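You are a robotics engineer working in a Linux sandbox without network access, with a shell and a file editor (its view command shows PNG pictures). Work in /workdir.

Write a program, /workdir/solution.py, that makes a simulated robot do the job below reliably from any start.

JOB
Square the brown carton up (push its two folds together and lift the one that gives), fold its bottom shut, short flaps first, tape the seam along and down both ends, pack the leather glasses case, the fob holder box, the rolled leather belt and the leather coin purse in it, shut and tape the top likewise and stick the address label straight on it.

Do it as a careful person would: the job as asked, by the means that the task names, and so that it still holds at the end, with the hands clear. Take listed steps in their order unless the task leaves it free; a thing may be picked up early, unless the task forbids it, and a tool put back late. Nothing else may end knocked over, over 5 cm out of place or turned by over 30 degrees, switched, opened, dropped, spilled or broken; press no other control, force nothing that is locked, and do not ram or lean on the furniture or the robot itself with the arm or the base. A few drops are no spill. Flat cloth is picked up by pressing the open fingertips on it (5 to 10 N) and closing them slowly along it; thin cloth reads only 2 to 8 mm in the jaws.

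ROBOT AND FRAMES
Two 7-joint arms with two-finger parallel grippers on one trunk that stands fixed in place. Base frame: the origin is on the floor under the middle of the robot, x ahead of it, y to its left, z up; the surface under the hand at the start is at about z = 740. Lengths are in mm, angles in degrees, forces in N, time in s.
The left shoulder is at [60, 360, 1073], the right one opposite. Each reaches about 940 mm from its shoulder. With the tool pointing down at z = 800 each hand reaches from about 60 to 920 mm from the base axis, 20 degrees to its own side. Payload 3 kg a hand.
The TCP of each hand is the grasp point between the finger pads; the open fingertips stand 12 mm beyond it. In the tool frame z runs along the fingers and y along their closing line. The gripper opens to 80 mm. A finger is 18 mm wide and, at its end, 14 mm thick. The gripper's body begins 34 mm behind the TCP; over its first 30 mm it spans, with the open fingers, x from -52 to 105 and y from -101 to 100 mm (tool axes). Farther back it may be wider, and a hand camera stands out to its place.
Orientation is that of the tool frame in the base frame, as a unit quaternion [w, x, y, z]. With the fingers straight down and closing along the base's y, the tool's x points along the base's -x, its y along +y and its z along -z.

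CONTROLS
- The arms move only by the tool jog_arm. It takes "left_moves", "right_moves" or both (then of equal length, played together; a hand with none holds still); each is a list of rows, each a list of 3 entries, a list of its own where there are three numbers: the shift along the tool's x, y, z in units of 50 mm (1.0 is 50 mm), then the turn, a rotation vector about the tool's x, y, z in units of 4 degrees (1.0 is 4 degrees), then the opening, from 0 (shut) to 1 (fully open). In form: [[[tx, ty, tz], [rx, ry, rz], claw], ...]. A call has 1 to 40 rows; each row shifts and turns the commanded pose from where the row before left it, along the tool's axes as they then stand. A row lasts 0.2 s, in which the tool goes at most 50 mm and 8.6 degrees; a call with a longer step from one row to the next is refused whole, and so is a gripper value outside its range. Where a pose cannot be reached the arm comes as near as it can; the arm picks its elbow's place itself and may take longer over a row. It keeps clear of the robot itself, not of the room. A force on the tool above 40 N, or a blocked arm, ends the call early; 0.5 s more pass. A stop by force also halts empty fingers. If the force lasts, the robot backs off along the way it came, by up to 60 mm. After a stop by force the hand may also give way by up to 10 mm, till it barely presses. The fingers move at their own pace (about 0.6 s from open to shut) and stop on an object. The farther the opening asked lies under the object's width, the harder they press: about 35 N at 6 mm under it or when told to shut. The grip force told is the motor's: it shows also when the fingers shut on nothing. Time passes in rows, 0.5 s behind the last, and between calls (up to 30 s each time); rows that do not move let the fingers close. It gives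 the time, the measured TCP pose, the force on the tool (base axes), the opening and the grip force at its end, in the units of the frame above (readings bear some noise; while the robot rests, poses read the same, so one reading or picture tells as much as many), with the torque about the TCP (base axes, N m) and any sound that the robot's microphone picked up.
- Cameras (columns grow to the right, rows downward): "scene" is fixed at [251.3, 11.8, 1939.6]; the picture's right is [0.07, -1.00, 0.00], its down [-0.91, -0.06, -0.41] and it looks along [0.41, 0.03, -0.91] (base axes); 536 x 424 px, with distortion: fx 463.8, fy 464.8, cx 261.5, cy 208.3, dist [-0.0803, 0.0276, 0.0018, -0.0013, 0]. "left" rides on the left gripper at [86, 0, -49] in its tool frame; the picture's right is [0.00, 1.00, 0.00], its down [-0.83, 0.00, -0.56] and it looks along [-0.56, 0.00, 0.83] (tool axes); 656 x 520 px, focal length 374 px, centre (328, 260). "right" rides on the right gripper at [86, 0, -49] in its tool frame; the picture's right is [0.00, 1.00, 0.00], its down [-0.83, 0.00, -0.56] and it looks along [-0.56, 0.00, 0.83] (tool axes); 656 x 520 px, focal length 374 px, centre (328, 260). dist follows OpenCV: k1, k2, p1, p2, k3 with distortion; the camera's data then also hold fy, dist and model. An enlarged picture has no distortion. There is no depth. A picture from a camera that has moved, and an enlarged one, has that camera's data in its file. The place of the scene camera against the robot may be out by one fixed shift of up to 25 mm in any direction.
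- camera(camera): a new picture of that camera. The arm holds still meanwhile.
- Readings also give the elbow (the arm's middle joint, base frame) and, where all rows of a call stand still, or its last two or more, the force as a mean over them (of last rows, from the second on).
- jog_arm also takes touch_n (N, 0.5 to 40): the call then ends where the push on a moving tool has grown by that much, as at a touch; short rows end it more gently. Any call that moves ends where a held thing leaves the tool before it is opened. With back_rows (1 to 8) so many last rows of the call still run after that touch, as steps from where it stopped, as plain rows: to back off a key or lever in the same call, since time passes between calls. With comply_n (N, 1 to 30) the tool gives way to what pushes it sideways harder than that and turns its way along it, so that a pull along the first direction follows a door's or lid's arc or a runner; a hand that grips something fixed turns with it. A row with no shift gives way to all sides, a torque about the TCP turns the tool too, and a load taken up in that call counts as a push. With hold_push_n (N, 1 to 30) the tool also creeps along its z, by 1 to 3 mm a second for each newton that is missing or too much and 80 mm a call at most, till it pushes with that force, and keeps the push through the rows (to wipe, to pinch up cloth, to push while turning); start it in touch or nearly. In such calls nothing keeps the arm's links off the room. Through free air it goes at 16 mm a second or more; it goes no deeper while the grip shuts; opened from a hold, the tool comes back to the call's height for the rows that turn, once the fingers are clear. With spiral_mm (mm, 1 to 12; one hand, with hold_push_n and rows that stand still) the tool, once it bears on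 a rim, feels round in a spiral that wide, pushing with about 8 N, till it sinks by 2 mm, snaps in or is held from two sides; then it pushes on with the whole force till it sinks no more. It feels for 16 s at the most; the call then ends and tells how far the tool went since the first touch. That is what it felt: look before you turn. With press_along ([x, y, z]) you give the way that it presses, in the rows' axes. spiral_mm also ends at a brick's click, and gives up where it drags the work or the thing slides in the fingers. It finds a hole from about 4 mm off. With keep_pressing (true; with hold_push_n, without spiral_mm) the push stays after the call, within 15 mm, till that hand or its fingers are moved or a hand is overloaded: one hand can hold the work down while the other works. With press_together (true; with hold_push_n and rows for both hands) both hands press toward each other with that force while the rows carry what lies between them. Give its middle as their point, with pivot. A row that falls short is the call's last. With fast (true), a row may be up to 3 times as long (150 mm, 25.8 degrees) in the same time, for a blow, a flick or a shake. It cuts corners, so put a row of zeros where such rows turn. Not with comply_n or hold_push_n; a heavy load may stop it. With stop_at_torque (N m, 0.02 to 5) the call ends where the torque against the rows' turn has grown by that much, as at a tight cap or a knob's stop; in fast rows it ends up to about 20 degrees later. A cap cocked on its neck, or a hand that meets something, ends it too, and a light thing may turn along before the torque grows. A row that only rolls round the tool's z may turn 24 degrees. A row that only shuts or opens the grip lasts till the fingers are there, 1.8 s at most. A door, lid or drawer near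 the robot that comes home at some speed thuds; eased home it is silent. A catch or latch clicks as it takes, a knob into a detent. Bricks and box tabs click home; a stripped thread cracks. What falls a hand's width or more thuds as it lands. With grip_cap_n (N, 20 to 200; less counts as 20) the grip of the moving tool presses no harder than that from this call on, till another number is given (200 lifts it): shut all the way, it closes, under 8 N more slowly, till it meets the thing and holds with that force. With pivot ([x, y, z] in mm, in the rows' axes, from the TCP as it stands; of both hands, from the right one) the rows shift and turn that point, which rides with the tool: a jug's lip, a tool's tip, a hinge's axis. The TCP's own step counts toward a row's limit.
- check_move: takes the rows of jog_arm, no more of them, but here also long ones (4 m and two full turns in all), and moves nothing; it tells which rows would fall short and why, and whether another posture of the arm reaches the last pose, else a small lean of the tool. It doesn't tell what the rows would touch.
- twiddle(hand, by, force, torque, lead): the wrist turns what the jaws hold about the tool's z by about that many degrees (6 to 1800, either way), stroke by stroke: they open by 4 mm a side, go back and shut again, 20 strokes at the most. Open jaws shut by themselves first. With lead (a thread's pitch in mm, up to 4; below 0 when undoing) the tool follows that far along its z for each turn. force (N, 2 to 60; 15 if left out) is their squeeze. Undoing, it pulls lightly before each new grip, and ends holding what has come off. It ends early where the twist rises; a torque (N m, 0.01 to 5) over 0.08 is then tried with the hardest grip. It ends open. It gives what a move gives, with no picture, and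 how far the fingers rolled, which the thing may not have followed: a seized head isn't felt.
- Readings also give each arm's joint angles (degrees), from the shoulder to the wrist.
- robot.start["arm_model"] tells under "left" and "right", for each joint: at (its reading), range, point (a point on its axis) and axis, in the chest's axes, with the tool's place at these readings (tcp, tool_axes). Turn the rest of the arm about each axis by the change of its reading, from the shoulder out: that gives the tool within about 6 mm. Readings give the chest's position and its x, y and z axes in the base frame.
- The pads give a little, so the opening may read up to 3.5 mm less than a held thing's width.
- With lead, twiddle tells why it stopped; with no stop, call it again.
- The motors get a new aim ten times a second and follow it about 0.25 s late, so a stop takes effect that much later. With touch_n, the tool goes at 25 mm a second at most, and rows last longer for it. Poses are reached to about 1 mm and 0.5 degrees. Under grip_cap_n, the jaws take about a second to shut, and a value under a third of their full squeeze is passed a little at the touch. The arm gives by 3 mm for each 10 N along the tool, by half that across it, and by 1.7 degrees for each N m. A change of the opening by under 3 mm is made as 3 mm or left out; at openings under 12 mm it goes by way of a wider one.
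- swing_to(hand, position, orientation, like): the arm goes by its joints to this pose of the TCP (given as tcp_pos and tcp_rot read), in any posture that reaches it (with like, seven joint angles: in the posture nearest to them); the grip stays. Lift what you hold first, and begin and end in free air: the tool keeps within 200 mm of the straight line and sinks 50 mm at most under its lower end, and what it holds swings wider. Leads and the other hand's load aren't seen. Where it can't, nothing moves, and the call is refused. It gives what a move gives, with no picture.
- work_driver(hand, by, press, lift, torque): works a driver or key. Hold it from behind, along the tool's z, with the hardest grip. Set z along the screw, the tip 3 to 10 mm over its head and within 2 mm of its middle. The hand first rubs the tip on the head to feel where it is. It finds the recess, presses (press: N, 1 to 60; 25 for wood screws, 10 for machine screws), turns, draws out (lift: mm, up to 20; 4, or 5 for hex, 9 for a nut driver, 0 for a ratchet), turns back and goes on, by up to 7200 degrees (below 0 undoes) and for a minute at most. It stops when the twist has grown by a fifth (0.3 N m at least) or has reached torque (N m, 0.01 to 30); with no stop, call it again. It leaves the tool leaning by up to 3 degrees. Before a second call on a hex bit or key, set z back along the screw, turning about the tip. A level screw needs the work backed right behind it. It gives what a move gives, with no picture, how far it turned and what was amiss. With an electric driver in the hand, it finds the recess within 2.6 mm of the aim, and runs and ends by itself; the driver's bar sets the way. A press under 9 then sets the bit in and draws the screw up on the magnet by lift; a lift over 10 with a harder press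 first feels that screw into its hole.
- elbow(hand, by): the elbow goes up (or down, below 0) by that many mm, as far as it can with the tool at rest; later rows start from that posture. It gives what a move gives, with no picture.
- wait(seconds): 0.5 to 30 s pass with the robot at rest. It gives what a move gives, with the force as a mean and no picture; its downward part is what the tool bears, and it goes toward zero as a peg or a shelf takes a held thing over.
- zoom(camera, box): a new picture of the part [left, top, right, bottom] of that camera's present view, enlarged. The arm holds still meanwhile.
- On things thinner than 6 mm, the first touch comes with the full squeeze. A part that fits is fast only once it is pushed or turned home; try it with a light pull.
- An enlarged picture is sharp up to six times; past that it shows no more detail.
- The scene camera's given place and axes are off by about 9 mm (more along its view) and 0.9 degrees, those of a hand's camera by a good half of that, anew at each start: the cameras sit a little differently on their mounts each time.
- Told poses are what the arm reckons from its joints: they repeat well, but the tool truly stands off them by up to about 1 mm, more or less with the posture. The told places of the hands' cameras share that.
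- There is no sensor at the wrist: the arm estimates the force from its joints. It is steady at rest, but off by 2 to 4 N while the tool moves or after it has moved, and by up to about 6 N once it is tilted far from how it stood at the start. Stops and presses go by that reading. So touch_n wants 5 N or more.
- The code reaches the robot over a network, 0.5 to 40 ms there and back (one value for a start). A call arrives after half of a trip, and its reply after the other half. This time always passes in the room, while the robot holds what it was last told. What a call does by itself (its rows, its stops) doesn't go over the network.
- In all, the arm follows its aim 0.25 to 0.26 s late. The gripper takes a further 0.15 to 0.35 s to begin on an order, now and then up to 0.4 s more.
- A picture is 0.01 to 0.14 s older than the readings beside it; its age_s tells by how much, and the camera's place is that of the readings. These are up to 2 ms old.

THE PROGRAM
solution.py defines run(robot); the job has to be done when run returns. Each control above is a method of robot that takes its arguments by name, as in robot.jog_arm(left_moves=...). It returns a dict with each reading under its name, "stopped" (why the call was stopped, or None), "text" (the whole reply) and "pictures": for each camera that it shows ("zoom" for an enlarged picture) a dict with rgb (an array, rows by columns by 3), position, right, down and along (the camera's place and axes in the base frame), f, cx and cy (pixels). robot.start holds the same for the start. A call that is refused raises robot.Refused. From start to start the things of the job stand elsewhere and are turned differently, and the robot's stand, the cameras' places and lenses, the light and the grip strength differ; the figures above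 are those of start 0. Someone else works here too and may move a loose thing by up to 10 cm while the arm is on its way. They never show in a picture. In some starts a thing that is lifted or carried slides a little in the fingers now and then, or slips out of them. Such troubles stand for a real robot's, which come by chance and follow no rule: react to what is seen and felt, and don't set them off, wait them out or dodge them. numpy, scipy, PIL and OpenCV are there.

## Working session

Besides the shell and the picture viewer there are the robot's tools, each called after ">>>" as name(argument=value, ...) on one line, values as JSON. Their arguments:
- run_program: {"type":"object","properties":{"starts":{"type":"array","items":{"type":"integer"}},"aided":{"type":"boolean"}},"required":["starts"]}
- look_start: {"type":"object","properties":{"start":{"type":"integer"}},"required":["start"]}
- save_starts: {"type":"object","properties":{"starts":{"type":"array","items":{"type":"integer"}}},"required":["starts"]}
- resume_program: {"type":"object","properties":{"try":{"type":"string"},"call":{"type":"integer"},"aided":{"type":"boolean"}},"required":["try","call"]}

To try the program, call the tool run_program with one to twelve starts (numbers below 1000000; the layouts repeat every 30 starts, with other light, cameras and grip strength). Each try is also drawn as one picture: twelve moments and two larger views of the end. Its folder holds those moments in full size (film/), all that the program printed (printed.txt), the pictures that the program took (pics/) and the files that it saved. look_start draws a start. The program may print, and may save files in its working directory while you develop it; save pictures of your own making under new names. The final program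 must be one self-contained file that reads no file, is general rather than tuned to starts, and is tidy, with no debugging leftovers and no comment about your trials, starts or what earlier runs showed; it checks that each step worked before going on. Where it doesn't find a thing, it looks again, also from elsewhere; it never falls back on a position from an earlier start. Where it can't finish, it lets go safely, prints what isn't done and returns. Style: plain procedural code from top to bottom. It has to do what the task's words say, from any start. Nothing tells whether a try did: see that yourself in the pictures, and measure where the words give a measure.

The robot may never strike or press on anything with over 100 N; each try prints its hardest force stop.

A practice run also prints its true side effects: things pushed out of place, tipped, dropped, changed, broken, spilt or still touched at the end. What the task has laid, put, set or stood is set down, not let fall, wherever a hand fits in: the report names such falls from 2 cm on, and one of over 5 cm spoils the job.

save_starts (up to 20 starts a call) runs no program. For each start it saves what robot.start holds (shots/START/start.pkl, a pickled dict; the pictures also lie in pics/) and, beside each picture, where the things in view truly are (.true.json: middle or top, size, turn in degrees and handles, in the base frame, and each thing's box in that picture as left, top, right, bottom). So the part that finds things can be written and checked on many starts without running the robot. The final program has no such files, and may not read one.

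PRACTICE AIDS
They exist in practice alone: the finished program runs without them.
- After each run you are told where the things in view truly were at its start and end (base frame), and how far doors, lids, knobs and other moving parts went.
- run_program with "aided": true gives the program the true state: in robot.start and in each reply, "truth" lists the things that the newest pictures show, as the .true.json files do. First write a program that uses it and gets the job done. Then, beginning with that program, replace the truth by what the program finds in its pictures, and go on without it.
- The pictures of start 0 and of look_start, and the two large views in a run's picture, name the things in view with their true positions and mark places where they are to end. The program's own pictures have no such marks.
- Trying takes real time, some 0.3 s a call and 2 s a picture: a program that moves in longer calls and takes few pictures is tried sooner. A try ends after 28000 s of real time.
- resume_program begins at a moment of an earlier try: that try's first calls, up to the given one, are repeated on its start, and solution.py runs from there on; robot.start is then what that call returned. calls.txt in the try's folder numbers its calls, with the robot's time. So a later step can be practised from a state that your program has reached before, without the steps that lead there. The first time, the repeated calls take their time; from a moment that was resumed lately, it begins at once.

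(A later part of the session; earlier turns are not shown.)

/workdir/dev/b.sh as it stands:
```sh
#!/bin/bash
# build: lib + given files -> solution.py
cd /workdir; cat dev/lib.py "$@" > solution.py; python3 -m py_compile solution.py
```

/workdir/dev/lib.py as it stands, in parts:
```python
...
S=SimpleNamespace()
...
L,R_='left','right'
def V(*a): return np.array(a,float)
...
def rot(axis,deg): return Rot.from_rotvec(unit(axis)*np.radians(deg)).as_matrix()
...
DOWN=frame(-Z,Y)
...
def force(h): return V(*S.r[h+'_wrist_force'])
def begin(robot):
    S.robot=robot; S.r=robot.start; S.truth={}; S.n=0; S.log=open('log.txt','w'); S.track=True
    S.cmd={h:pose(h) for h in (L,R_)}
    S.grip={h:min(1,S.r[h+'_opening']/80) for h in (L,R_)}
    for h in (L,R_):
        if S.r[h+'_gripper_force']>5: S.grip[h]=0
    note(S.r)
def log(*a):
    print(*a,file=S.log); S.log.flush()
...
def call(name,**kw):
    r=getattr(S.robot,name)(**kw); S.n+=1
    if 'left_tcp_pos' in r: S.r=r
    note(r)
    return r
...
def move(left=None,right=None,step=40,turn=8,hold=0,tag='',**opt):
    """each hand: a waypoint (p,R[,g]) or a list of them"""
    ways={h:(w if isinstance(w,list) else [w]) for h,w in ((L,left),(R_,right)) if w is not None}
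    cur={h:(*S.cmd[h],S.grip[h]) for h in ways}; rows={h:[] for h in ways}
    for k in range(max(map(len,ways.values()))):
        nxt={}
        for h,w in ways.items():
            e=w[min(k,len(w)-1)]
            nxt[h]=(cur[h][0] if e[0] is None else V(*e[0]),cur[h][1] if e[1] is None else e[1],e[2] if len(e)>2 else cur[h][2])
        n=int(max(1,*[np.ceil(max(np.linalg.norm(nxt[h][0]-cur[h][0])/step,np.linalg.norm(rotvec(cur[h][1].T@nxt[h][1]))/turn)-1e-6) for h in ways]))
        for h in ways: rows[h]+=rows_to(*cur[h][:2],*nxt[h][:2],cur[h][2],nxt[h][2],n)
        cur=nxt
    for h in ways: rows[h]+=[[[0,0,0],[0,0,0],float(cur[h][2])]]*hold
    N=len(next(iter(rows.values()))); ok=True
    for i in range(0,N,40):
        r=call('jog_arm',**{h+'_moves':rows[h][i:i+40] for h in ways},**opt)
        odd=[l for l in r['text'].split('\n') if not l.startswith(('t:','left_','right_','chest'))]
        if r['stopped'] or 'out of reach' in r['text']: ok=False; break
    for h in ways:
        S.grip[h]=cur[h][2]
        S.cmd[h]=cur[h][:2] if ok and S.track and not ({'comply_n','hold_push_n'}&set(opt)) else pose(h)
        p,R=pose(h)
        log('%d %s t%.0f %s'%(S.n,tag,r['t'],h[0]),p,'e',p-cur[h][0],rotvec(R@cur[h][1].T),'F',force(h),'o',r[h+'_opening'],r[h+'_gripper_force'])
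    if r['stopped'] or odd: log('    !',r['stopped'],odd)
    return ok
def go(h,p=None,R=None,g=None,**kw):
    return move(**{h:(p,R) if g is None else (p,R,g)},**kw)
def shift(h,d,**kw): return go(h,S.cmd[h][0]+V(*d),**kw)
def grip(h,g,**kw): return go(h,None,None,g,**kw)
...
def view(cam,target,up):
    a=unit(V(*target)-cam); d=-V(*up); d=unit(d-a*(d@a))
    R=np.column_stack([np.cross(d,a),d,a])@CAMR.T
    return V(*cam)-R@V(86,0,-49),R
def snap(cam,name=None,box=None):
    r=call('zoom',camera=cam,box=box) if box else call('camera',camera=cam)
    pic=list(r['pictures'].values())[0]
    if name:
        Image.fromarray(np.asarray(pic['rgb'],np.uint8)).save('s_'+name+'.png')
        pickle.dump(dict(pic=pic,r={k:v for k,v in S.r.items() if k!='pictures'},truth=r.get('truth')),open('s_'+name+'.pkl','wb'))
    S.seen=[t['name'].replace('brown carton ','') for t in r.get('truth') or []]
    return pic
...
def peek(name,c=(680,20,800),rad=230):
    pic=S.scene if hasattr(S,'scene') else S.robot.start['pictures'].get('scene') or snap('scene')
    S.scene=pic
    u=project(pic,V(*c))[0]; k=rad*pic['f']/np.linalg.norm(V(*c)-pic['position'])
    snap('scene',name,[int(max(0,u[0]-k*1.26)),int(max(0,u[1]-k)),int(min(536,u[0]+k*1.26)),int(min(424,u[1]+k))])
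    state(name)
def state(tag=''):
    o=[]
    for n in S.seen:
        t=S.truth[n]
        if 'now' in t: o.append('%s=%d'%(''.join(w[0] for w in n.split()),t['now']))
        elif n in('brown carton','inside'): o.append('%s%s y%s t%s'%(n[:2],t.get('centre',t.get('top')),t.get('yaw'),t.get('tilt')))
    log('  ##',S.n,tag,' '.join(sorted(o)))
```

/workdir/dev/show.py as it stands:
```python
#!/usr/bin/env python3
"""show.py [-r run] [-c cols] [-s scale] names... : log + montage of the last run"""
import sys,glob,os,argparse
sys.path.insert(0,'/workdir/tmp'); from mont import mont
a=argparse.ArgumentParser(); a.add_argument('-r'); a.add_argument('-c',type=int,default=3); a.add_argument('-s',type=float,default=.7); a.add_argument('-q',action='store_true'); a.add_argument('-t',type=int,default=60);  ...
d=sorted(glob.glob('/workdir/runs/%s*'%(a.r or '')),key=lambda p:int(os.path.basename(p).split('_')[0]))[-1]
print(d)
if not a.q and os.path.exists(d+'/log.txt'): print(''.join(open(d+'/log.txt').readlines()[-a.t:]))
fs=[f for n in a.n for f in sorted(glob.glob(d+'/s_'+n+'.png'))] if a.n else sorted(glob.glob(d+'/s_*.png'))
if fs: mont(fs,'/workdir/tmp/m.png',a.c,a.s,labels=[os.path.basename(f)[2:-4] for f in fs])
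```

View /workdir/tmp/m.png

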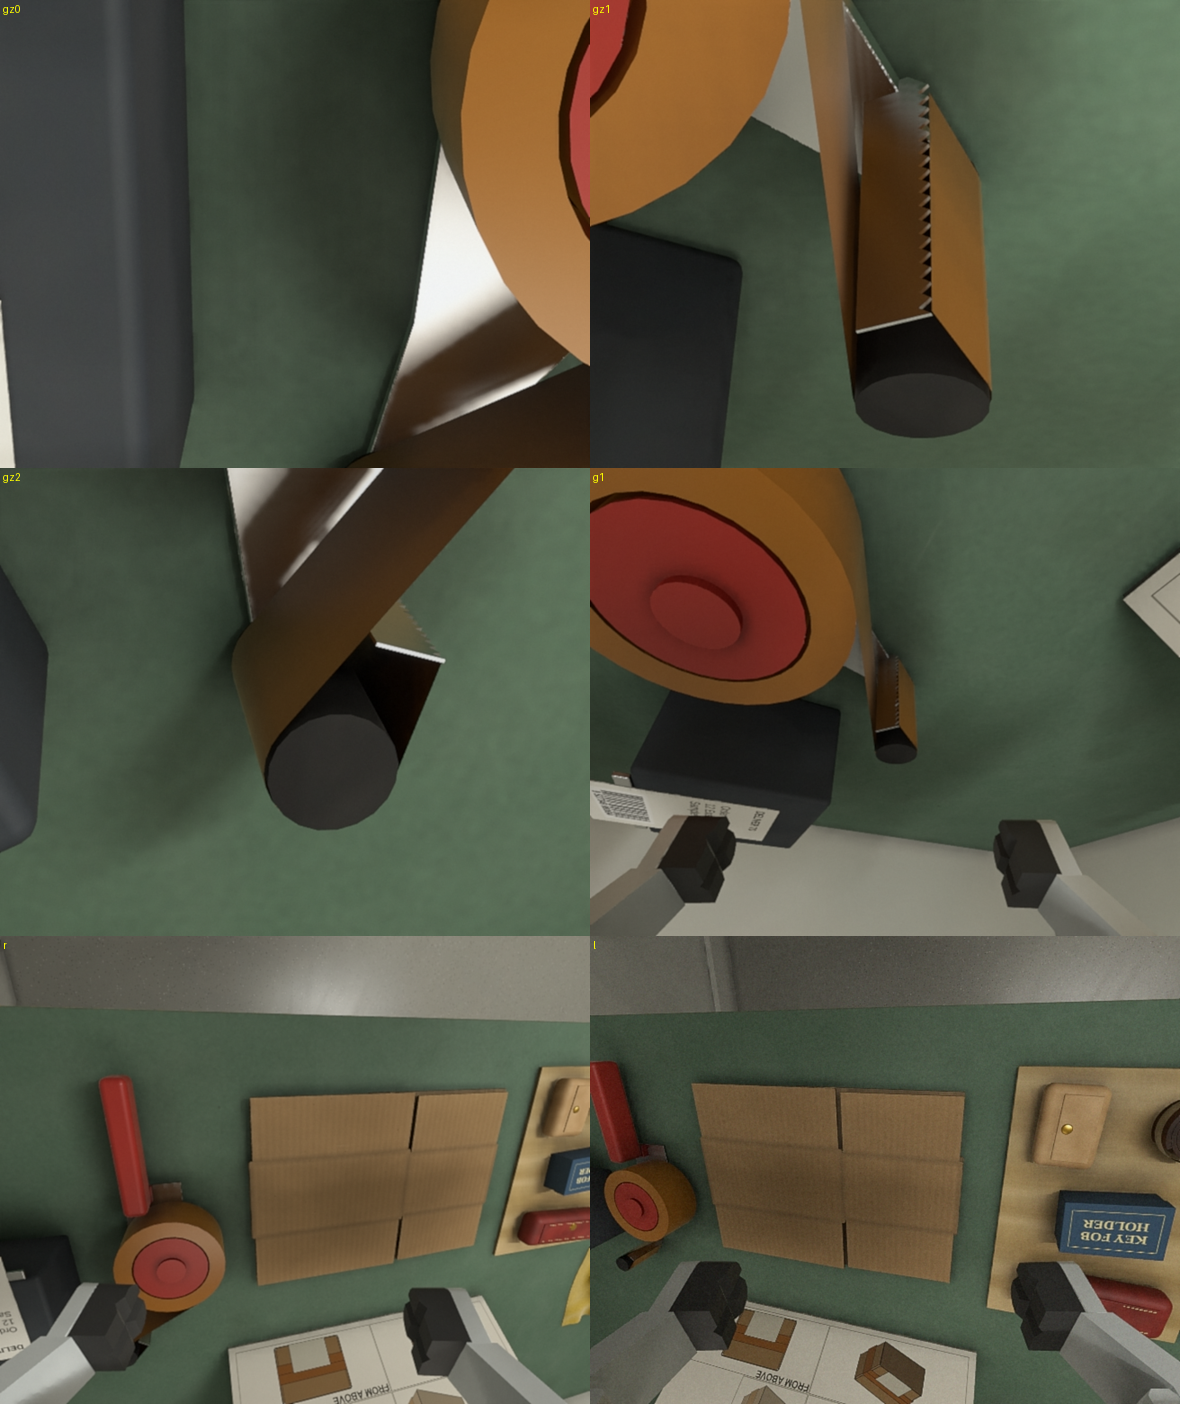

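```bash
cd /workdir; sed -i "s/odd=\[l for l in r\['text'\].split('\\\\n') if not l.startswith(('t:','left_','right_','chest'))\]/odd=[l[:150] for l in r['text'].split('\\\\n') if not l.startswith(('t:','left_','right_','chest','left joints','right joints','stopped in'))]/; s/log('    !',r\['stopped'\],odd)/log('    !',(r['stopped'] or '')[:110],odd)/" dev/lib.py; grep -n "odd" dev/lib.py
cat > dev/geo.py <<'E'
import numpy as np, json, pickle, cv2
from PIL import Image
def load(p):
    if p.endswith('.pkl'): return pickle.load(open(p,'rb'))['pic']
    c=json.load(open(p[:-4]+'.json')); c={k:(np.array(v) if isinstance(v,list) else v) for k,v in c.items()}; c['rgb']=np.array(Image.open(p).convert('RGB')); return c
def ray(c,u,v):
    d=c['along']+(u-c['cx'])/c['f']*c['right']+(v-c['cy'])/c['f']*c['down']; return d/np.linalg.norm(d)
def atz(c,u,v,z):
    d=ray(c,u,v); return c['position']+d*(z-c['position'][2])/d[2]
def proj(c,P):
    d=np.atleast_2d(P)-c['position']; z=d@c['along']
    return np.column_stack([c['cx']+c['f']*(d@c['right'])/z,c['cy']+c['f']*(d@c['down'])/z])
def tri(obs):
    A=np.zeros((3,3));b=np.zeros(3)
    for c,u,v in obs:
        d=ray(c,u,v);M=np.eye(3)-np.outer(d,d);A+=M;b+=M@c['position']
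    return np.linalg.solve(A,b)
E
python3 - <<'E'
import sys; sys.path.insert(0,'dev'); from geo import *
np.set_printoptions(precision=1,suppress=True)
a=load('runs/004_start27/pics/010_right.png')
for n,u,v,z in [('hub',343,348,798),('roll L',249,343,794),('roll R',437,343,794),('roll T',343,252,794),('roll B',343,434,794),('handle end',299,1,783),('handle start',299,241,783),('hL',280,120,780),('hR',319,120,780),('roller',243,510,794),('blade',283,493,794),('plate',363,214,742),('plate2',277,250,742)]:
    print(n,atz(a,u,v,z))
g1=load('runs/005_start27/s_gz1.pkl'); g2=load('runs/005_start27/s_gz2.pkl')
s=1/.9
for n,p1,p2 in [('roller',(922-590,405),(333,772-468)),('bladetip',(932-590,314),(445,661-468)),('bladeroot',(856-590,332),(376,645-468))]:
    print(n,tri([(g1,p1[0]*s,p1[1]*s),(g2,p2[0]*s,p2[1]*s)]),atz(g1,p1[0]*s,p1[1]*s,794),atz(g2,p2[0]*s,p2[1]*s,794))
print(atz(g2,268*s,304*s,794),atz(g2,398*s,304*s,794))
l=load('runs/005_start27/s_l.pkl');r=load('runs/005_start27/s_r.pkl')
print('edge',atz(l,100,85,740),atz(l,600,73,740),atz(r,100,82,740),atz(r,600,95,740))
print('card',atz(r,254,480,740),atz(r,533,402,740),atz(l,428,464,740))
E
```

```text
59:        odd=[l[:150] for l in r['text'].split('\n') if not l.startswith(('t:','left_','right_','chest','left joints','right joints','stopped in'))]
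66:    if r['stopped'] or odd: log('    !',(r['stopped'] or '')[:110],odd)
hub [ 777.1 -245.1  798. ]
roll L [ 776.  -298.7  794. ]
roll R [ 775.4 -191.3  794. ]
roll T [ 723.4 -245.6  794. ]
roll B [ 831.7 -244.3  794. ]
handle end [ 590.1 -270.3  783. ]
handle start [ 718.4 -270.7  783. ]
hL [ 650.4 -281.4  780. ]
hR [ 650.3 -259.5  780. ]
roller [ 882.  -304.7  794. ]
blade [ 870.4 -280.2  794. ]
plate [ 703.1 -230.1  742. ]
plate2 [ 728.2 -289.1  742. ]
roller [ 878.5 -305.   797.4] [ 879.9 -309.7  794. ] [ 881.9 -304.9  794. ]
bladetip [ 867.9 -279.4  796.3] [ 867.9 -281.8  794. ] [ 870.7 -278.9  794. ]
bladeroot [ 859.3 -289.3  796.3] [ 859.  -291.8  794. ] [ 862.1 -289.   794. ]
[ 876.3 -315.4  794. ] [ 887.7 -294.1  794. ]
edge [ 525.8 -154.7  740. ] [526.3 314.1 740. ] [ 533.3 -285.4  740. ] [534.6 219.1 740. ]
card [ 993.2 -196.7  740. ] [968.3 229.7 740. ] [954.3 227.5 740. ]
```

```bash
cd /workdir; cat > dev/e1.py <<'E'
def run(robot):
    begin(robot)
    # left camera looks along -y at the right hand
    P=V(560,-130,1000)
    move(left=view(V(560,200,1030),P+[0,0,30],[0,0,-1]) if 0 else (V(500,250,1050),rot(Z,-90)@DOWN))
    a=view(V(560,220,1040),P+[0,0,40],[0,0,-1])
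    move(left=a,right=(P,DOWN))
    snap(L,'a')
    go(R_,P,rot(Z,90)@DOWN); snap(L,'b')
    grip(R_,0); snap(L,'c'); snap(L,'cz',[268,250,388,345])
    go(R_,P,DOWN); snap(L,'dz',[268,250,388,345])
    go(R_,P+[0,-20,40],rot(X,90)@DOWN); snap(L,'e')
E
dev/b.sh dev/e1.py
```

```text
(no output)
```

>>> run_program(starts=[27], aided=true)

```text
start 27: the program ran to its end; ended at 16 s after 12 calls; force stops 0; side effects: none; picture: runs/006_start27/film.png
truly, at the start (base frame, mm): brown carton middle [730.0, 90.0, 742.0], turned -90.0 degrees; leather glasses case middle [825.0, 335.0, 761.0], turned -93.0 degrees; brown carton inside top [688.0, 90.0, 813.0], turned -90.0 degrees; fob holder box middle [730.0, 335.0, 763.0], turned -86.0 degrees; rolled leather belt middle [635.0, 385.0, 760.0], turned 120.0 degrees; leather coin purse middle [638.0, 285.0, 757.0], turned -2.0 degrees; address label middle [774.0, -405.0, 815.0], turned -90.0 degrees; brown carton right bottom flap middle [651.0, -80.0, 744.0], turned to -0.0 degrees (shut 90.0, open 0.0); brown carton back bottom flap middle [647.0, -50.0, 751.0], turned to 0.0 degrees (shut 90.0, open 0.0); red tape gun middle [740.0, -249.0, 769.0], turned 0.0 degrees; brown carton back wall middle [731.0, -50.0, 751.0], turned to 178.0 degrees (shut 90.0, open 0.0); brown carton back top flap middle [814.0, -50.0, 751.0], turned to 0.0 degrees (shut 90.0, open 0.0); brown carton left bottom flap middle [651.0, 120.0, 748.0], turned to 0.0 degrees (shut 90.0, open 0.0); brown carton front bottom flap middle [647.0, 90.0, 742.0], turned to 0.0 degrees (shut 90.0, open 0.0); label feeder middle [800.0, -405.0, 777.0], turned -90.0 degrees; order board middle [730.0, 335.0, 743.0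], turned -90.0 degrees
truly, at the end (base frame, mm): leather glasses case middle [825.0, 335.0, 761.0], turned -93.0 degrees; brown carton inside top [688.0, 90.0, 813.0], turned -90.0 degrees; fob holder box middle [730.0, 335.0, 763.0], turned -86.0 degrees; rolled leather belt middle [635.0, 385.0, 760.0], turned 120.0 degrees; leather coin purse middle [638.0, 285.0, 757.0], turned -2.0 degrees; address label middle [774.0, -405.0, 815.0], turned -90.0 degrees; brown carton back bottom flap middle [647.0, -50.0, 751.0], turned to 0.0 degrees (shut 90.0, open 0.0); brown carton left bottom flap middle [651.0, 120.0, 748.0], turned to 0.0 degrees (shut 90.0, open 0.0); brown carton back wall middle [731.0, -50.0, 751.0], turned to 178.0 degrees (shut 90.0, open 0.0); red tape gun middle [740.0, -249.0, 769.0], turned 0.0 degrees; brown carton front bottom flap middle [647.0, 90.0, 742.0], turned to 0.0 degrees (shut 90.0, open 0.0); brown carton left wall middle [730.0, 120.0, 748.0], turned to 2.0 degrees (shut 90.0, open 0.0); brown carton back top flap middle [814.0, -50.0, 751.0], turned to 0.0 degrees (shut 90.0, open 0.0); brown carton left top flap middle [810.0, 120.0, 748.0], turned to 0.0 degrees (shut 90.0, open 0.0); brown carton front top flap middle [814.0, 90.0, 742.0], turned to 0.0 degrees (shut 90.0, open 0.0); order board middle [730.0, 335.0, 743.0], turned -90.0 degrees
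truly, parts that move: brown carton right bottom flap turns from 90 (shut) to 0 (open) degrees: -0 at the start, -0 to -0 on the way, -0 at the end; brown carton back bottom flap turns from 90 (shut) to 0 (open) degrees: 0 at the start, 0 to 0 on the way, 0 at the end; brown carton back wall turns from 90 (shut) to 0 (open) degrees: 178 at the start, 178 to 178 on the way, 178 at the end; brown carton back top flap turns from 90 (shut) to 0 (open) degrees: 0 at the start, 0 to 0 on the way, 0 at the end; brown carton left bottom flap turns from 90 (shut) to 0 (open) degrees: 0 at the start, 0 to 0 on the way, 0 at the end; brown carton front bottom flap turns from 90 (shut) to 0 (open) degrees: 0 at the start, 0 to 0 on the way, 0 at the end; brown carton left wall turns from 90 (shut) to 0 (open) degrees: 2 at the start, 2 to 2 on the way, 2 at the end; brown carton left top flap turns from 90 (shut) to 0 (open) degrees: 0 at the start, 0 to 0 on the way, 0 at the end
```

```bash
cd /workdir; dev/show.py -c 2 -s 0.9
```

```text
/workdir/runs/006_start27
1  t3 l [ 499.5  249.8 1049.9] e [-0.5 -0.2 -0.1] [ 0.   0.  -0.1] F [ 0.5  1.7 -0.2] o 80.1 0.1
2  t5 l [ 560.5  130.4 1084.2] e [ 0.5 -0.7  0.6] [-0.1 -0.1 -0.4] F [ 0.8 -0.7  0.7] o 80.1 0.0
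2  t5 r [ 559.2 -130.5  999.4] e [-0.8 -0.5 -0.6] [0. 0. 0.] F [3.3 0.9 1.1] o 80.1 0.1
4  t8 r [ 559.7 -130.3  999.5] e [-0.3 -0.3 -0.5] [-0.1  0.1  0. ] F [2.3 0.  0.1] o 80.1 0.0
6  t10 r [ 559.7 -130.4  999.4] e [-0.3 -0.4 -0.6] [-0.1  0.1 -0.1] F [2.3 0.  0.1] o 0.0 22.0
9  t13 r [ 559.5 -130.9  999.3] e [-0.5 -0.9 -0.7] [ 0.1  0.  -0.1] F [ 2.9  0.9 -0.4] o 0.0 22.4
11  t16 r [ 560.2 -150.8 1040.5] e [ 0.2 -0.8  0.5] [-0.3 -0.2 -0.2] F [4.7 0.1 0.4] o 0.0 22.1
```

View /workdir/tmp/m.png

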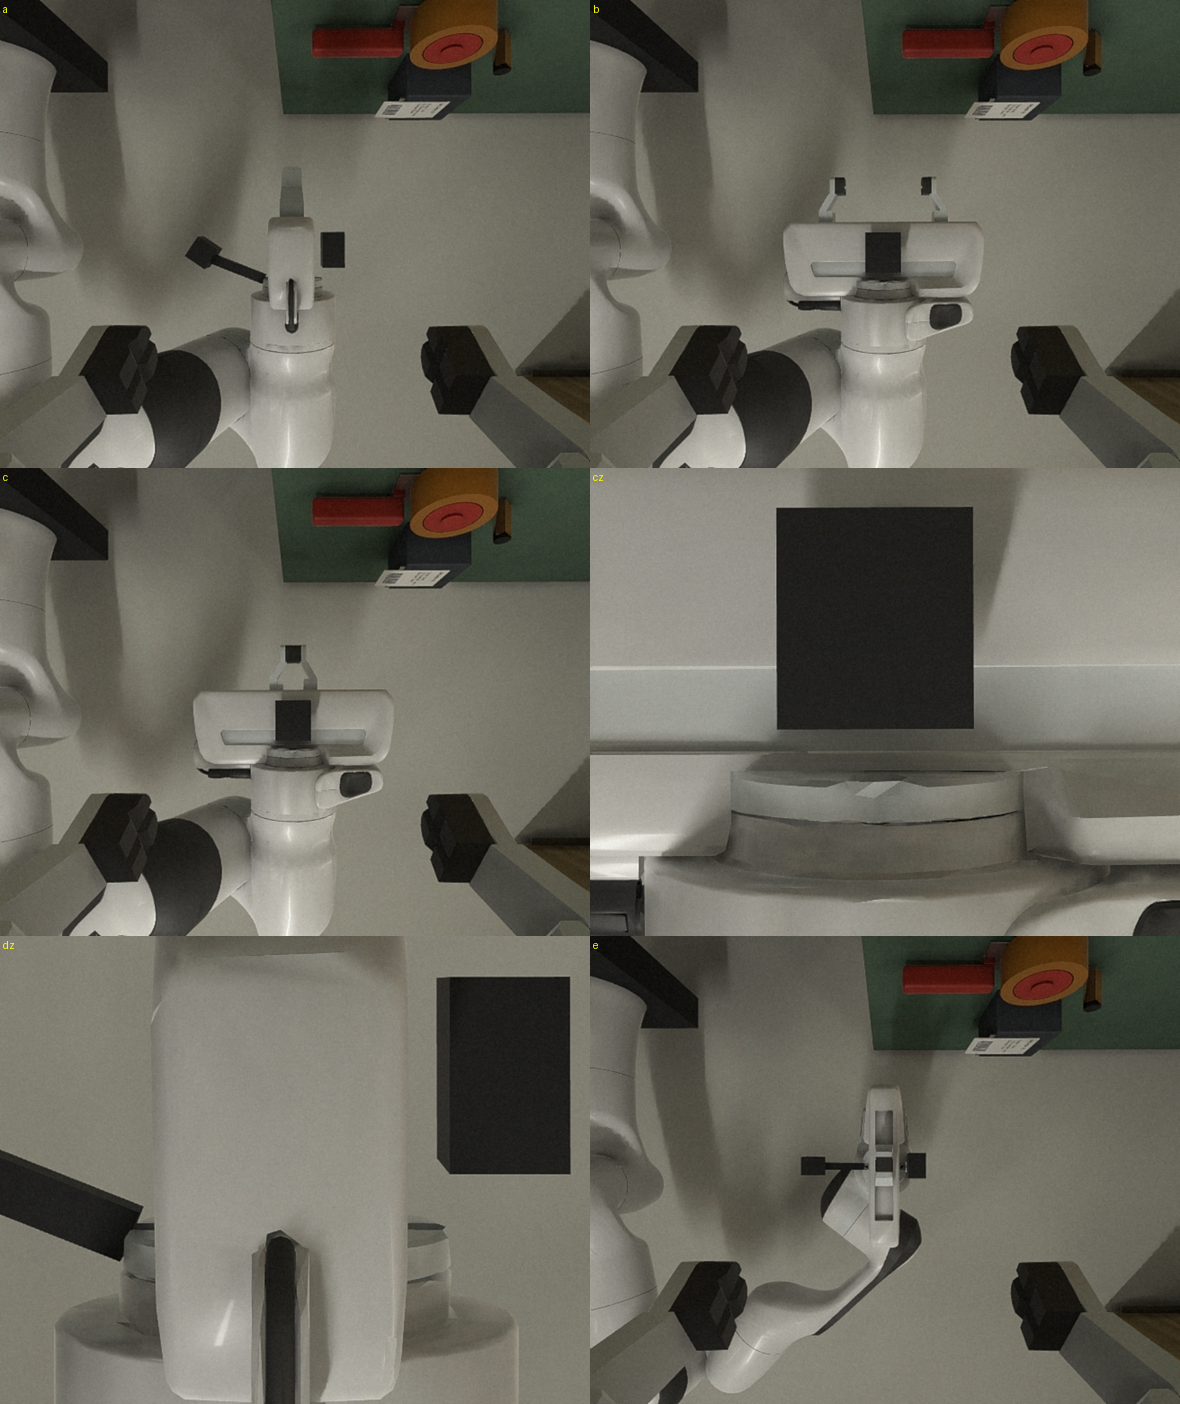

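```bash
cd /workdir; cat > dev/e1.py <<'E'
def run(robot):
    begin(robot)
    RL=rot(Z,-90)@DOWN; RR=rot(Z,90)@DOWN
    move(left=(V(560,330,1000),RL,0),right=(V(730,-40,850),DOWN,1))
    go(R_,[730,-40,775]); go(R_,[730,-40,740],touch_n=6,tag='touch')
    shift(R_,[0,0,-1]); shift(R_,[-70,0,0],step=15,tag='drag'); shift(R_,[0,0,100])
    go(R_,[560,-300,950],RR,0)
    peek('0')
    c=V(*S.truth['brown carton']['centre']) if 'brown carton' in S.seen else V(*S.truth['inside']['top'])+[42,0,0]
    x,y=c[:2]; log(c)
    move(left=[(V(x,y+116,850),RL),(V(x,y+116,755),RL)],right=[(V(x,y-256,850),RR),(V(x,y-256,755),RR)])
    go(L,[x,y+109,755]); peek('1')
    go(R_,[x,y-243,755],step=5,tag='push'); state()
    for a in (5,10,15,20,30,40):
        A=np.radians(a)
        go(R_,[x,y-100-142*np.cos(A)-9+3,754+140*np.sin(A)],step=5,tag='a%d'%a); log(force(L)); state()
        if a in(10,20,40): peek('a%d'%a)
    shift(R_,[0,-30,0],step=5); peek('rel')
    call('wait',seconds=5); state()
E
dev/b.sh dev/e1.py
```

```text
(no output)
```

>>> run_program(starts=[27], aided=true)

```text
start 27: the program ran to its end; ended at 32 s after 24 calls; force stops 0; side effects: none; picture: runs/007_start27/film.png
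truly, at the start (base frame, mm): brown carton middle [730.0, 90.0, 742.0], turned -90.0 degrees; leather glasses case middle [825.0, 335.0, 761.0], turned -93.0 degrees; brown carton inside top [688.0, 90.0, 813.0], turned -90.0 degrees; fob holder box middle [730.0, 335.0, 763.0], turned -86.0 degrees; rolled leather belt middle [635.0, 385.0, 760.0], turned 120.0 degrees; leather coin purse middle [638.0, 285.0, 757.0], turned -2.0 degrees; address label middle [774.0, -405.0, 815.0], turned -90.0 degrees; brown carton right bottom flap middle [651.0, -80.0, 744.0], turned to -0.0 degrees (shut 90.0, open 0.0); brown carton back bottom flap middle [647.0, -50.0, 751.0], turned to 0.0 degrees (shut 90.0, open 0.0); red tape gun middle [740.0, -249.0, 769.0], turned 0.0 degrees; brown carton back wall middle [731.0, -50.0, 751.0], turned to 178.0 degrees (shut 90.0, open 0.0); brown carton back top flap middle [814.0, -50.0, 751.0], turned to 0.0 degrees (shut 90.0, open 0.0); brown carton left bottom flap middle [651.0, 120.0, 748.0], turned to 0.0 degrees (shut 90.0, open 0.0); brown carton front bottom flap middle [647.0, 90.0, 742.0], turned to 0.0 degrees (shut 90.0, open 0.0); label feeder middle [800.0, -405.0, 777.0], turned -90.0 degrees; order board middle [730.0, 335.0, 743.0], turned -90.0 degrees
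truly, at the end (base frame, mm): brown carton middle [665.0, 89.0, 742.0], turned -91.0 degrees; leather glasses case middle [825.0, 335.0, 761.0], turned -93.0 degrees; brown carton inside top [623.0, 90.0, 813.0], turned -91.0 degrees; fob holder box middle [730.0, 335.0, 763.0], turned -86.0 degrees; rolled leather belt middle [635.0, 385.0, 760.0], turned 120.0 degrees; leather coin purse middle [638.0, 285.0, 757.0], turned -2.0 degrees; address label middle [774.0, -405.0, 815.0], turned -90.0 degrees; brown carton left wall middle [665.0, 119.0, 748.0], turned to 2.0 degrees (shut 90.0, open 0.0); brown carton left bottom flap middle [585.0, 120.0, 748.0], turned to 0.1 degrees (shut 90.0, open 0.0); brown carton left top flap middle [745.0, 118.0, 748.0], turned to 0.1 degrees (shut 90.0, open 0.0); brown carton right wall middle [662.0, -81.0, 744.0], turned to 2.0 degrees (shut 90.0, open 0.0); brown carton back wall middle [663.0, -51.0, 751.0], turned to 178.0 degrees (shut 90.0, open 0.0); brown carton front bottom flap middle [581.0, 90.0, 742.0], turned to 0.1 degrees (shut 90.0, open 0.0); brown carton front top flap middle [748.0, 88.0, 742.0], turned to 0.1 degrees (shut 90.0, open 0.0); brown carton right top flap middle [742.0, -82.0, 744.0], turned to -0.0 degrees (shut 90.0, open 0.0); brown carton right bottom flap middle [582.0, -80.0, 744.0], turned to -0.0 degrees (shut 90.0, open 0.0)
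truly, parts that move: brown carton right bottom flap turns from 90 (shut) to 0 (open) degrees: -0 at the start, -0 to -0 on the way, -0 at the end; brown carton back bottom flap turns from 90 (shut) to 0 (open) degrees: 0 at the start, 0 to 0 on the way, 0 at the end; brown carton back wall turns from 90 (shut) to 0 (open) degrees: 178 at the start, 178 to 178 on the way, 178 at the end; brown carton back top flap turns from 90 (shut) to 0 (open) degrees: 0 at the start, 0 to 0 on the way, 0 at the end; brown carton left bottom flap turns from 90 (shut) to 0 (open) degrees: 0 at the start, 0 to 0.1 on the way, 0.1 at the end; brown carton front bottom flap turns from 90 (shut) to 0 (open) degrees: 0 at the start, 0 to 0.1 on the way, 0.1 at the end; brown carton front top flap turns from 90 (shut) to 0 (open) degrees: 0 at the start, 0 to 0.1 on the way, 0.1 at the end; brown carton left wall turns from 90 (shut) to 0 (open) degrees: 2 at the start, 2 to 2 on the way, 2 at the end
```

```bash
cd /workdir; dev/show.py -c 3 -s 0.8
```

```text
/workdir/runs/007_start27
1  t3 l [ 560.   329.5 1000.5] e [ 0.  -0.5  0.5] [ 0.1 -0.1 -0.2] F [0.8 0.9 0.5] o 0.0 21.6
1  t3 r [729.4 -41.3 850.7] e [-0.6 -1.3  0.7] [-0.1  0.   0. ] F [ 2.7 -0.1  1.3] o 80.1 0.0
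2  t4 r [729.7 -40.9 775. ] e [-0.3 -0.9  0. ] [0.  0.  0.1] F [ 2.4 -0.9 -0.8] o 80.1 0.1
3 touch t5 r [730.4 -40.6 765.5] e [ 0.4 -0.6 25.5] [0.  0.  0.1] F [2.3 0.5 0.6] o 80.1 0.0
    ! stopped in row 1 (right hand): the force on the tool changed by as much as was asked; the commanded pose now l []
4  t6 r [729.6 -40.6 765.4] e [-0.8  0.   0.9] [ 0.   0.  -0.1] F [2.2 0.2 2.4] o 80.1 0.1
5 drag t8 r [659.7 -40.5 765.3] e [-0.7  0.1  0.8] [ 0.1 -0.2 -0.1] F [3.7 0.7 1.2] o 80.1 0.1
6  t9 r [659.5 -40.4 864.1] e [-0.9  0.2 -0.4] [0. 0. 0.] F [ 4.2  0.6 -1.3] o 80.1 0.0
7  t12 r [ 558.4 -299.7  949.4] e [-1.6  0.3 -0.6] [-0.  -0.2 -0.2] F [2.9 0.7 0.6] o 0.0 21.3
  ## 8 0 bbf=0 br[665.0, 91.0, 742.0] y-91.0 t0 bw=178 fbf=0 in[623.0, 92.0, 813.0] y-91.0 tNone lbf=0 lw=2 rbf=0
[665.  91. 742.]
9  t14 l [665.5 206.4 754.5] e [ 0.5 -0.6 -0.5] [0.  0.  0.2] F [1.5 0.7 0.3] o 0.0 22.2
9  t14 r [ 663.9 -165.3  753.9] e [-1.1 -0.3 -1.1] [-0.2 -0.1 -0.3] F [ 1.2  2.1 -0.7] o 0.0 21.5
10  t15 l [666.  199.9 754.7] e [ 1.  -0.1 -0.3] [0.  0.  0.2] F [1.1 1.2 0.6] o 0.0 22.0
  ## 11 1 br[665.0, 91.0, 742.0] y-91.0 t0 btf=0 bw=178 fbf=0 ftf=0 in[623.0, 92.0, 813.0] y-91.0 tNone lbf=0 ltf=0 lw=2 rbf=0
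12 push t16 r [ 664.5 -155.1  754.6] e [-0.5 -3.1 -0.4] [-0.2  0.  -0.2] F [ 2.  -5.3 -0.6] o 0.0 22.1
  ## 12  br[665.0, 94.0, 742.0] y-91.0 t0 btf=0 bw=178 fbf=0 ftf=0 in[623.0, 95.0, 814.0] y-91.0 tNone lbf=0 ltf=0 lw=2 rbf=0
13 a5 t18 r [ 664.2 -157.7  764.7] e [-0.8 -1.2 -1.5] [ 0.   0.  -0.1] F [ 2.8  0.3 -0.5] o 0.0 21.7
[ 1.1  2.9 -0.7]
  ## 13  br[665.0, 92.0, 745.0] y-91.0 t2 btf=0 bw=178 fbf=0 ftf=0 in[623.0, 94.0, 816.0] y-91.0 tNone lbf=0 ltf=0 lw=2 rbf=0
14 a10 t19 r [ 663.3 -156.1  776.7] e [-1.7 -1.3 -1.6] [-0.  -0.2 -0.2] F [ 2.8 -2.  -0.4] o 0.0 21.1
[ 1.   4.1 -0.9]
  ## 14  br[665.0, 92.0, 748.0] y-91.0 t4 btf=0 bw=178 fbf=0 ftf=0 in[623.0, 98.0, 820.0] y-91.0 tNone lbf=0 ltf=0 lw=2 rbf=0
  ## 15 a10 br[665.0, 92.0, 748.0] y-91.0 t4 btf=0 bw=178 fbf=0 ftf=0 in[623.0, 98.0, 820.0] y-91.0 tNone lbf=0 ltf=0 lw=2 rbf=0
16 a15 t20 r [ 663.8 -154.4  789.5] e [-1.2 -2.2 -0.7] [-0.  -0.2 -0.2] F [ 3.3 -4.4 -1.8] o 0.0 21.2
[ 1.1  5.7 -1. ]
  ## 16  br[665.0, 93.0, 752.0] y-91.0 t6 btf=0 bw=178 fbf=0 ftf=0 in[623.0, 101.0, 823.0] y-91.0 tNone lbf=0 ltf=0 lw=2 rbf=0
17 a20 t21 r [ 664.3 -151.9  801. ] e [-0.7 -3.5 -0.9] [-0.1 -0.1 -0.3] F [ 3.1 -6.9 -1.6] o 0.0 21.7
[ 0.8  7.3 -0.6]
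  ## 17  br[665.0, 94.0, 755.0] y-91.0 t8 btf=0 bw=178 fbf=0 ftf=0 in[623.0, 105.0, 826.0] y-91.0 tNone lbf=0 ltf=0 lw=2 rbf=0
  ## 18 a20 bbf=0 br[665.0, 94.0, 755.0] y-91.0 t8 btf=0 bw=178 fbf=0 ftf=0 in[623.0, 105.0, 826.0] y-91.0 tNone lbf=0 ltf=0 lw=2 rbf=0
19 a30 t23 r [ 665.4 -144.4  823.6] e [ 0.4 -6.4 -0.4] [-0.2 -0.1 -0.4] F [  1.6 -13.4   0.8] o 0.0 21.2
[ 0.6 13.7 -0.1]
  ## 19  bbf=0 br[665.0, 99.0, 762.0] y-91.0 t12 btf=0 bw=178 fbf=0 ftf=0 in[623.0, 114.0, 832.0] y-91.0 tNone lbf=0 ltf=0 lw=2 rbf=0
20 a40 t24 r [ 666.3 -135.3  845.4] e [  1.3 -11.5   1.4] [-0.6 -0.1 -0.5] F [  2.8 -21.8   4.4] o 0.0 21.4
[ 0.7 21.1  1. ]
  ## 20  bbf=0 br[666.0, 104.0, 768.0] y-91.0 t15 btf=0 bw=178 fbf=0 ftf=0 in[624.0, 123.0, 837.0] y-91.0 tNone lbf=0 ltf=0 lw=2 rbf=0
  ## 21 a40 bbf=0 br[666.0, 104.0, 768.0] y-91.0 t15 btf=0 bw=178 fbf=0 ftf=0 in[624.0, 123.0, 837.0] y-91.0 tNone lbf=0 ltf=0 lw=2 rbf=0
22  t26 r [ 663.9 -153.5  843. ] e [-1.1  0.3 -1. ] [ 0.1 -0.1  0. ] F [ 3.   1.7 -1. ] o 0.0 21.9
  ## 23 rel br[665.0, 89.0, 742.0] y-91.0 t0 bw=178 fbf=0 ftf=0 in[623.0, 90.0, 813.0] y-91.0 tNone lbf=0 ltf=0 lw=2 rbf=0
  ## 24  br[665.0, 89.0, 742.0] y-91.0 t0 bw=178 fbf=0 ftf=0 in[623.0, 90.0, 813.0] y-91.0 tNone lbf=0 ltf=0 lw=2 rbf=0
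```

View /workdir/tmp/m.png

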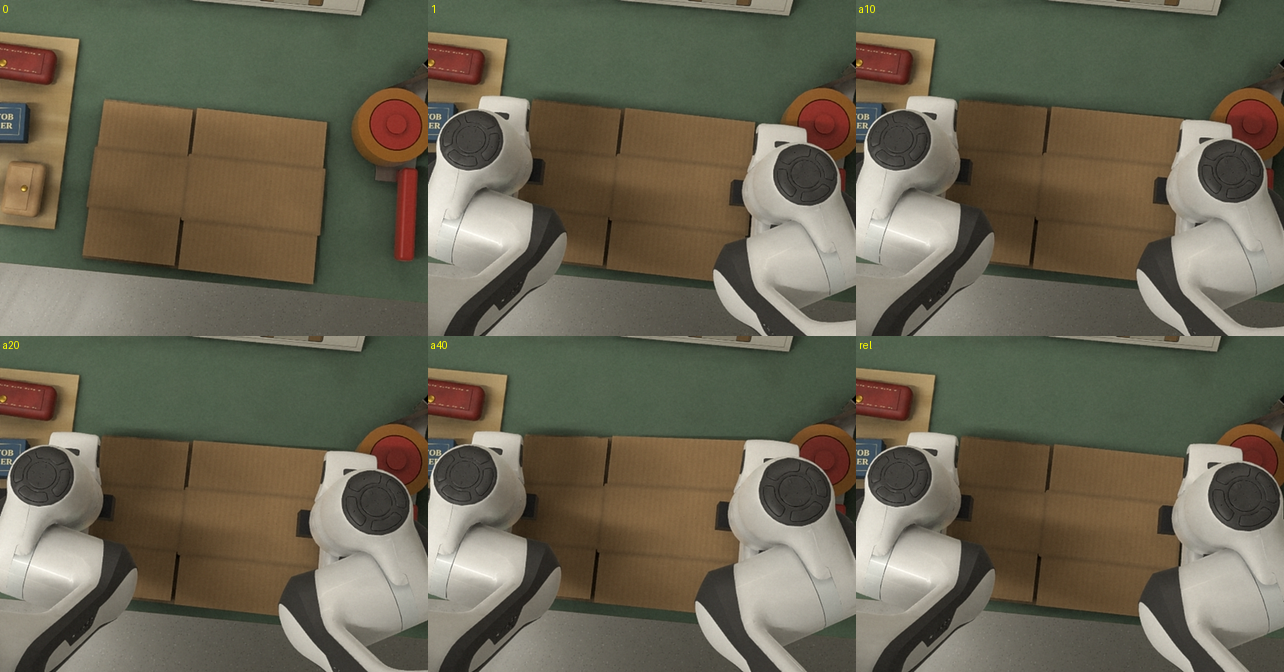

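```bash
cd /workdir; cat runs/007_start27/calls.txt | sed -n 12,16p; cat > dev/e1.py <<'E'
def run(robot):
    begin(robot)
    peek('0')
    for k in range(14):
        ok=shift(R_,[0,3,0.5],step=3,tag='sq'); state()
        if not ok or S.truth['back wall']['now']<165: break
    peek('1')
    call('wait',seconds=3); state()
    for k in range(5):
        ok=shift(R_,[0,5,12],step=5,tag='up'); state()
    peek('2')
E
dev/b.sh dev/e1.py
```

```text
12 16.4 s jog_arm
13 17.6 s jog_arm
14 18.7 s jog_arm
15 18.7 s zoom
16 20.0 s jog_arm
```

>>> resume_program(try="007_start27", call=14, aided=true)

```text
start 27: the program ran to its end; ended at 41 s after 24 calls; force stops 1, the hardest at 43 N; side effects: none; picture: runs/008_start27/film.png
truly, at the start (base frame, mm): brown carton middle [730.0, 90.0, 742.0], turned -90.0 degrees; leather glasses case middle [825.0, 335.0, 761.0], turned -93.0 degrees; brown carton inside top [688.0, 90.0, 813.0], turned -90.0 degrees; fob holder box middle [730.0, 335.0, 763.0], turned -86.0 degrees; rolled leather belt middle [635.0, 385.0, 760.0], turned 120.0 degrees; leather coin purse middle [638.0, 285.0, 757.0], turned -2.0 degrees; address label middle [774.0, -405.0, 815.0], turned -90.0 degrees; brown carton right bottom flap middle [651.0, -80.0, 744.0], turned to -0.0 degrees (shut 90.0, open 0.0); brown carton back bottom flap middle [647.0, -50.0, 751.0], turned to 0.0 degrees (shut 90.0, open 0.0); red tape gun middle [740.0, -249.0, 769.0], turned 0.0 degrees; brown carton back wall middle [731.0, -50.0, 751.0], turned to 178.0 degrees (shut 90.0, open 0.0); brown carton back top flap middle [814.0, -50.0, 751.0], turned to 0.0 degrees (shut 90.0, open 0.0); brown carton left bottom flap middle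 [651.0, 120.0, 748.0], turned to 0.0 degrees (shut 90.0, open 0.0); brown carton front bottom flap middle [647.0, 90.0, 742.0], turned to 0.0 degrees (shut 90.0, open 0.0); label feeder middle [800.0, -405.0, 777.0], turned -90.0 degrees; order board middle [730.0, 335.0, 743.0], turned -90.0 degrees
truly, at the end (base frame, mm): brown carton middle [668.0, 109.0, 742.0], turned -90.0 degrees; leather glasses case middle [825.0, 335.0, 761.0], turned -93.0 degrees; brown carton inside top [626.0, 109.0, 814.0], turned -90.0 degrees; fob holder box middle [730.0, 335.0, 763.0], turned -86.0 degrees; rolled leather belt middle [635.0, 385.0, 760.0], turned 120.0 degrees; leather coin purse middle [638.0, 285.0, 757.0], turned -2.0 degrees; address label middle [774.0, -405.0, 815.0], turned -90.0 degrees; brown carton left wall middle [668.0, 139.0, 748.0], turned to 2.0 degrees (shut 90.0, open 0.0); brown carton right wall middle [669.0, -61.0, 744.0], turned to 2.0 degrees (shut 90.0, open 0.0); brown carton left bottom flap middle [588.0, 139.0, 748.0], turned to 0.0 degrees (shut 90.0, open 0.0); brown carton left top flap middle [748.0, 139.0, 748.0], turned to 0.0 degrees (shut 90.0, open 0.0); brown carton back wall middle [669.0, -31.0, 751.0], turned to 178.0 degrees (shut 90.0, open 0.0); order board middle [730.0, 335.0, 743.0], turned -90.0 degrees; brown carton right bottom flap middle [589.0, -61.0, 744.0], turned to -0.1 degrees (shut 90.0, open 0.0); brown carton right top flap middle [749.0, -61.0, 744.0], turned to -0.1 degrees (shut 90.0, open 0.0); brown carton front bottom flap middle [584.0, 109.0, 742.0], turned to -0.0 degrees (shut 90.0, open 0.0)
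truly, parts that move: brown carton right bottom flap turns from 90 (shut) to 0 (open) degrees: -0 at the start, -0.1 to -0 on the way, -0.1 at the end; brown carton back bottom flap turns from 90 (shut) to 0 (open) degrees: 0 at the start, 0 to 0.1 on the way, 0.1 at the end; brown carton back wall turns from 90 (shut) to 0 (open) degrees: 178 at the start, 178 to 178 on the way, 178 at the end; brown carton back top flap turns from 90 (shut) to 0 (open) degrees: 0 at the start, 0 to 0.1 on the way, 0.1 at the end; brown carton left bottom flap turns from 90 (shut) to 0 (open) degrees: 0 at the start, 0 to 0 on the way, 0 at the end; brown carton front bottom flap turns from 90 (shut) to 0 (open) degrees: 0 at the start, 0 to 0 on the way, -0 at the end; brown carton front top flap turns from 90 (shut) to 0 (open) degrees: 0 at the start, 0 to 0 on the way, -0 at the end; brown carton left wall turns from 90 (shut) to 0 (open) degrees: 2 at the start, 2 to 2 on the way, 2 at the end
```

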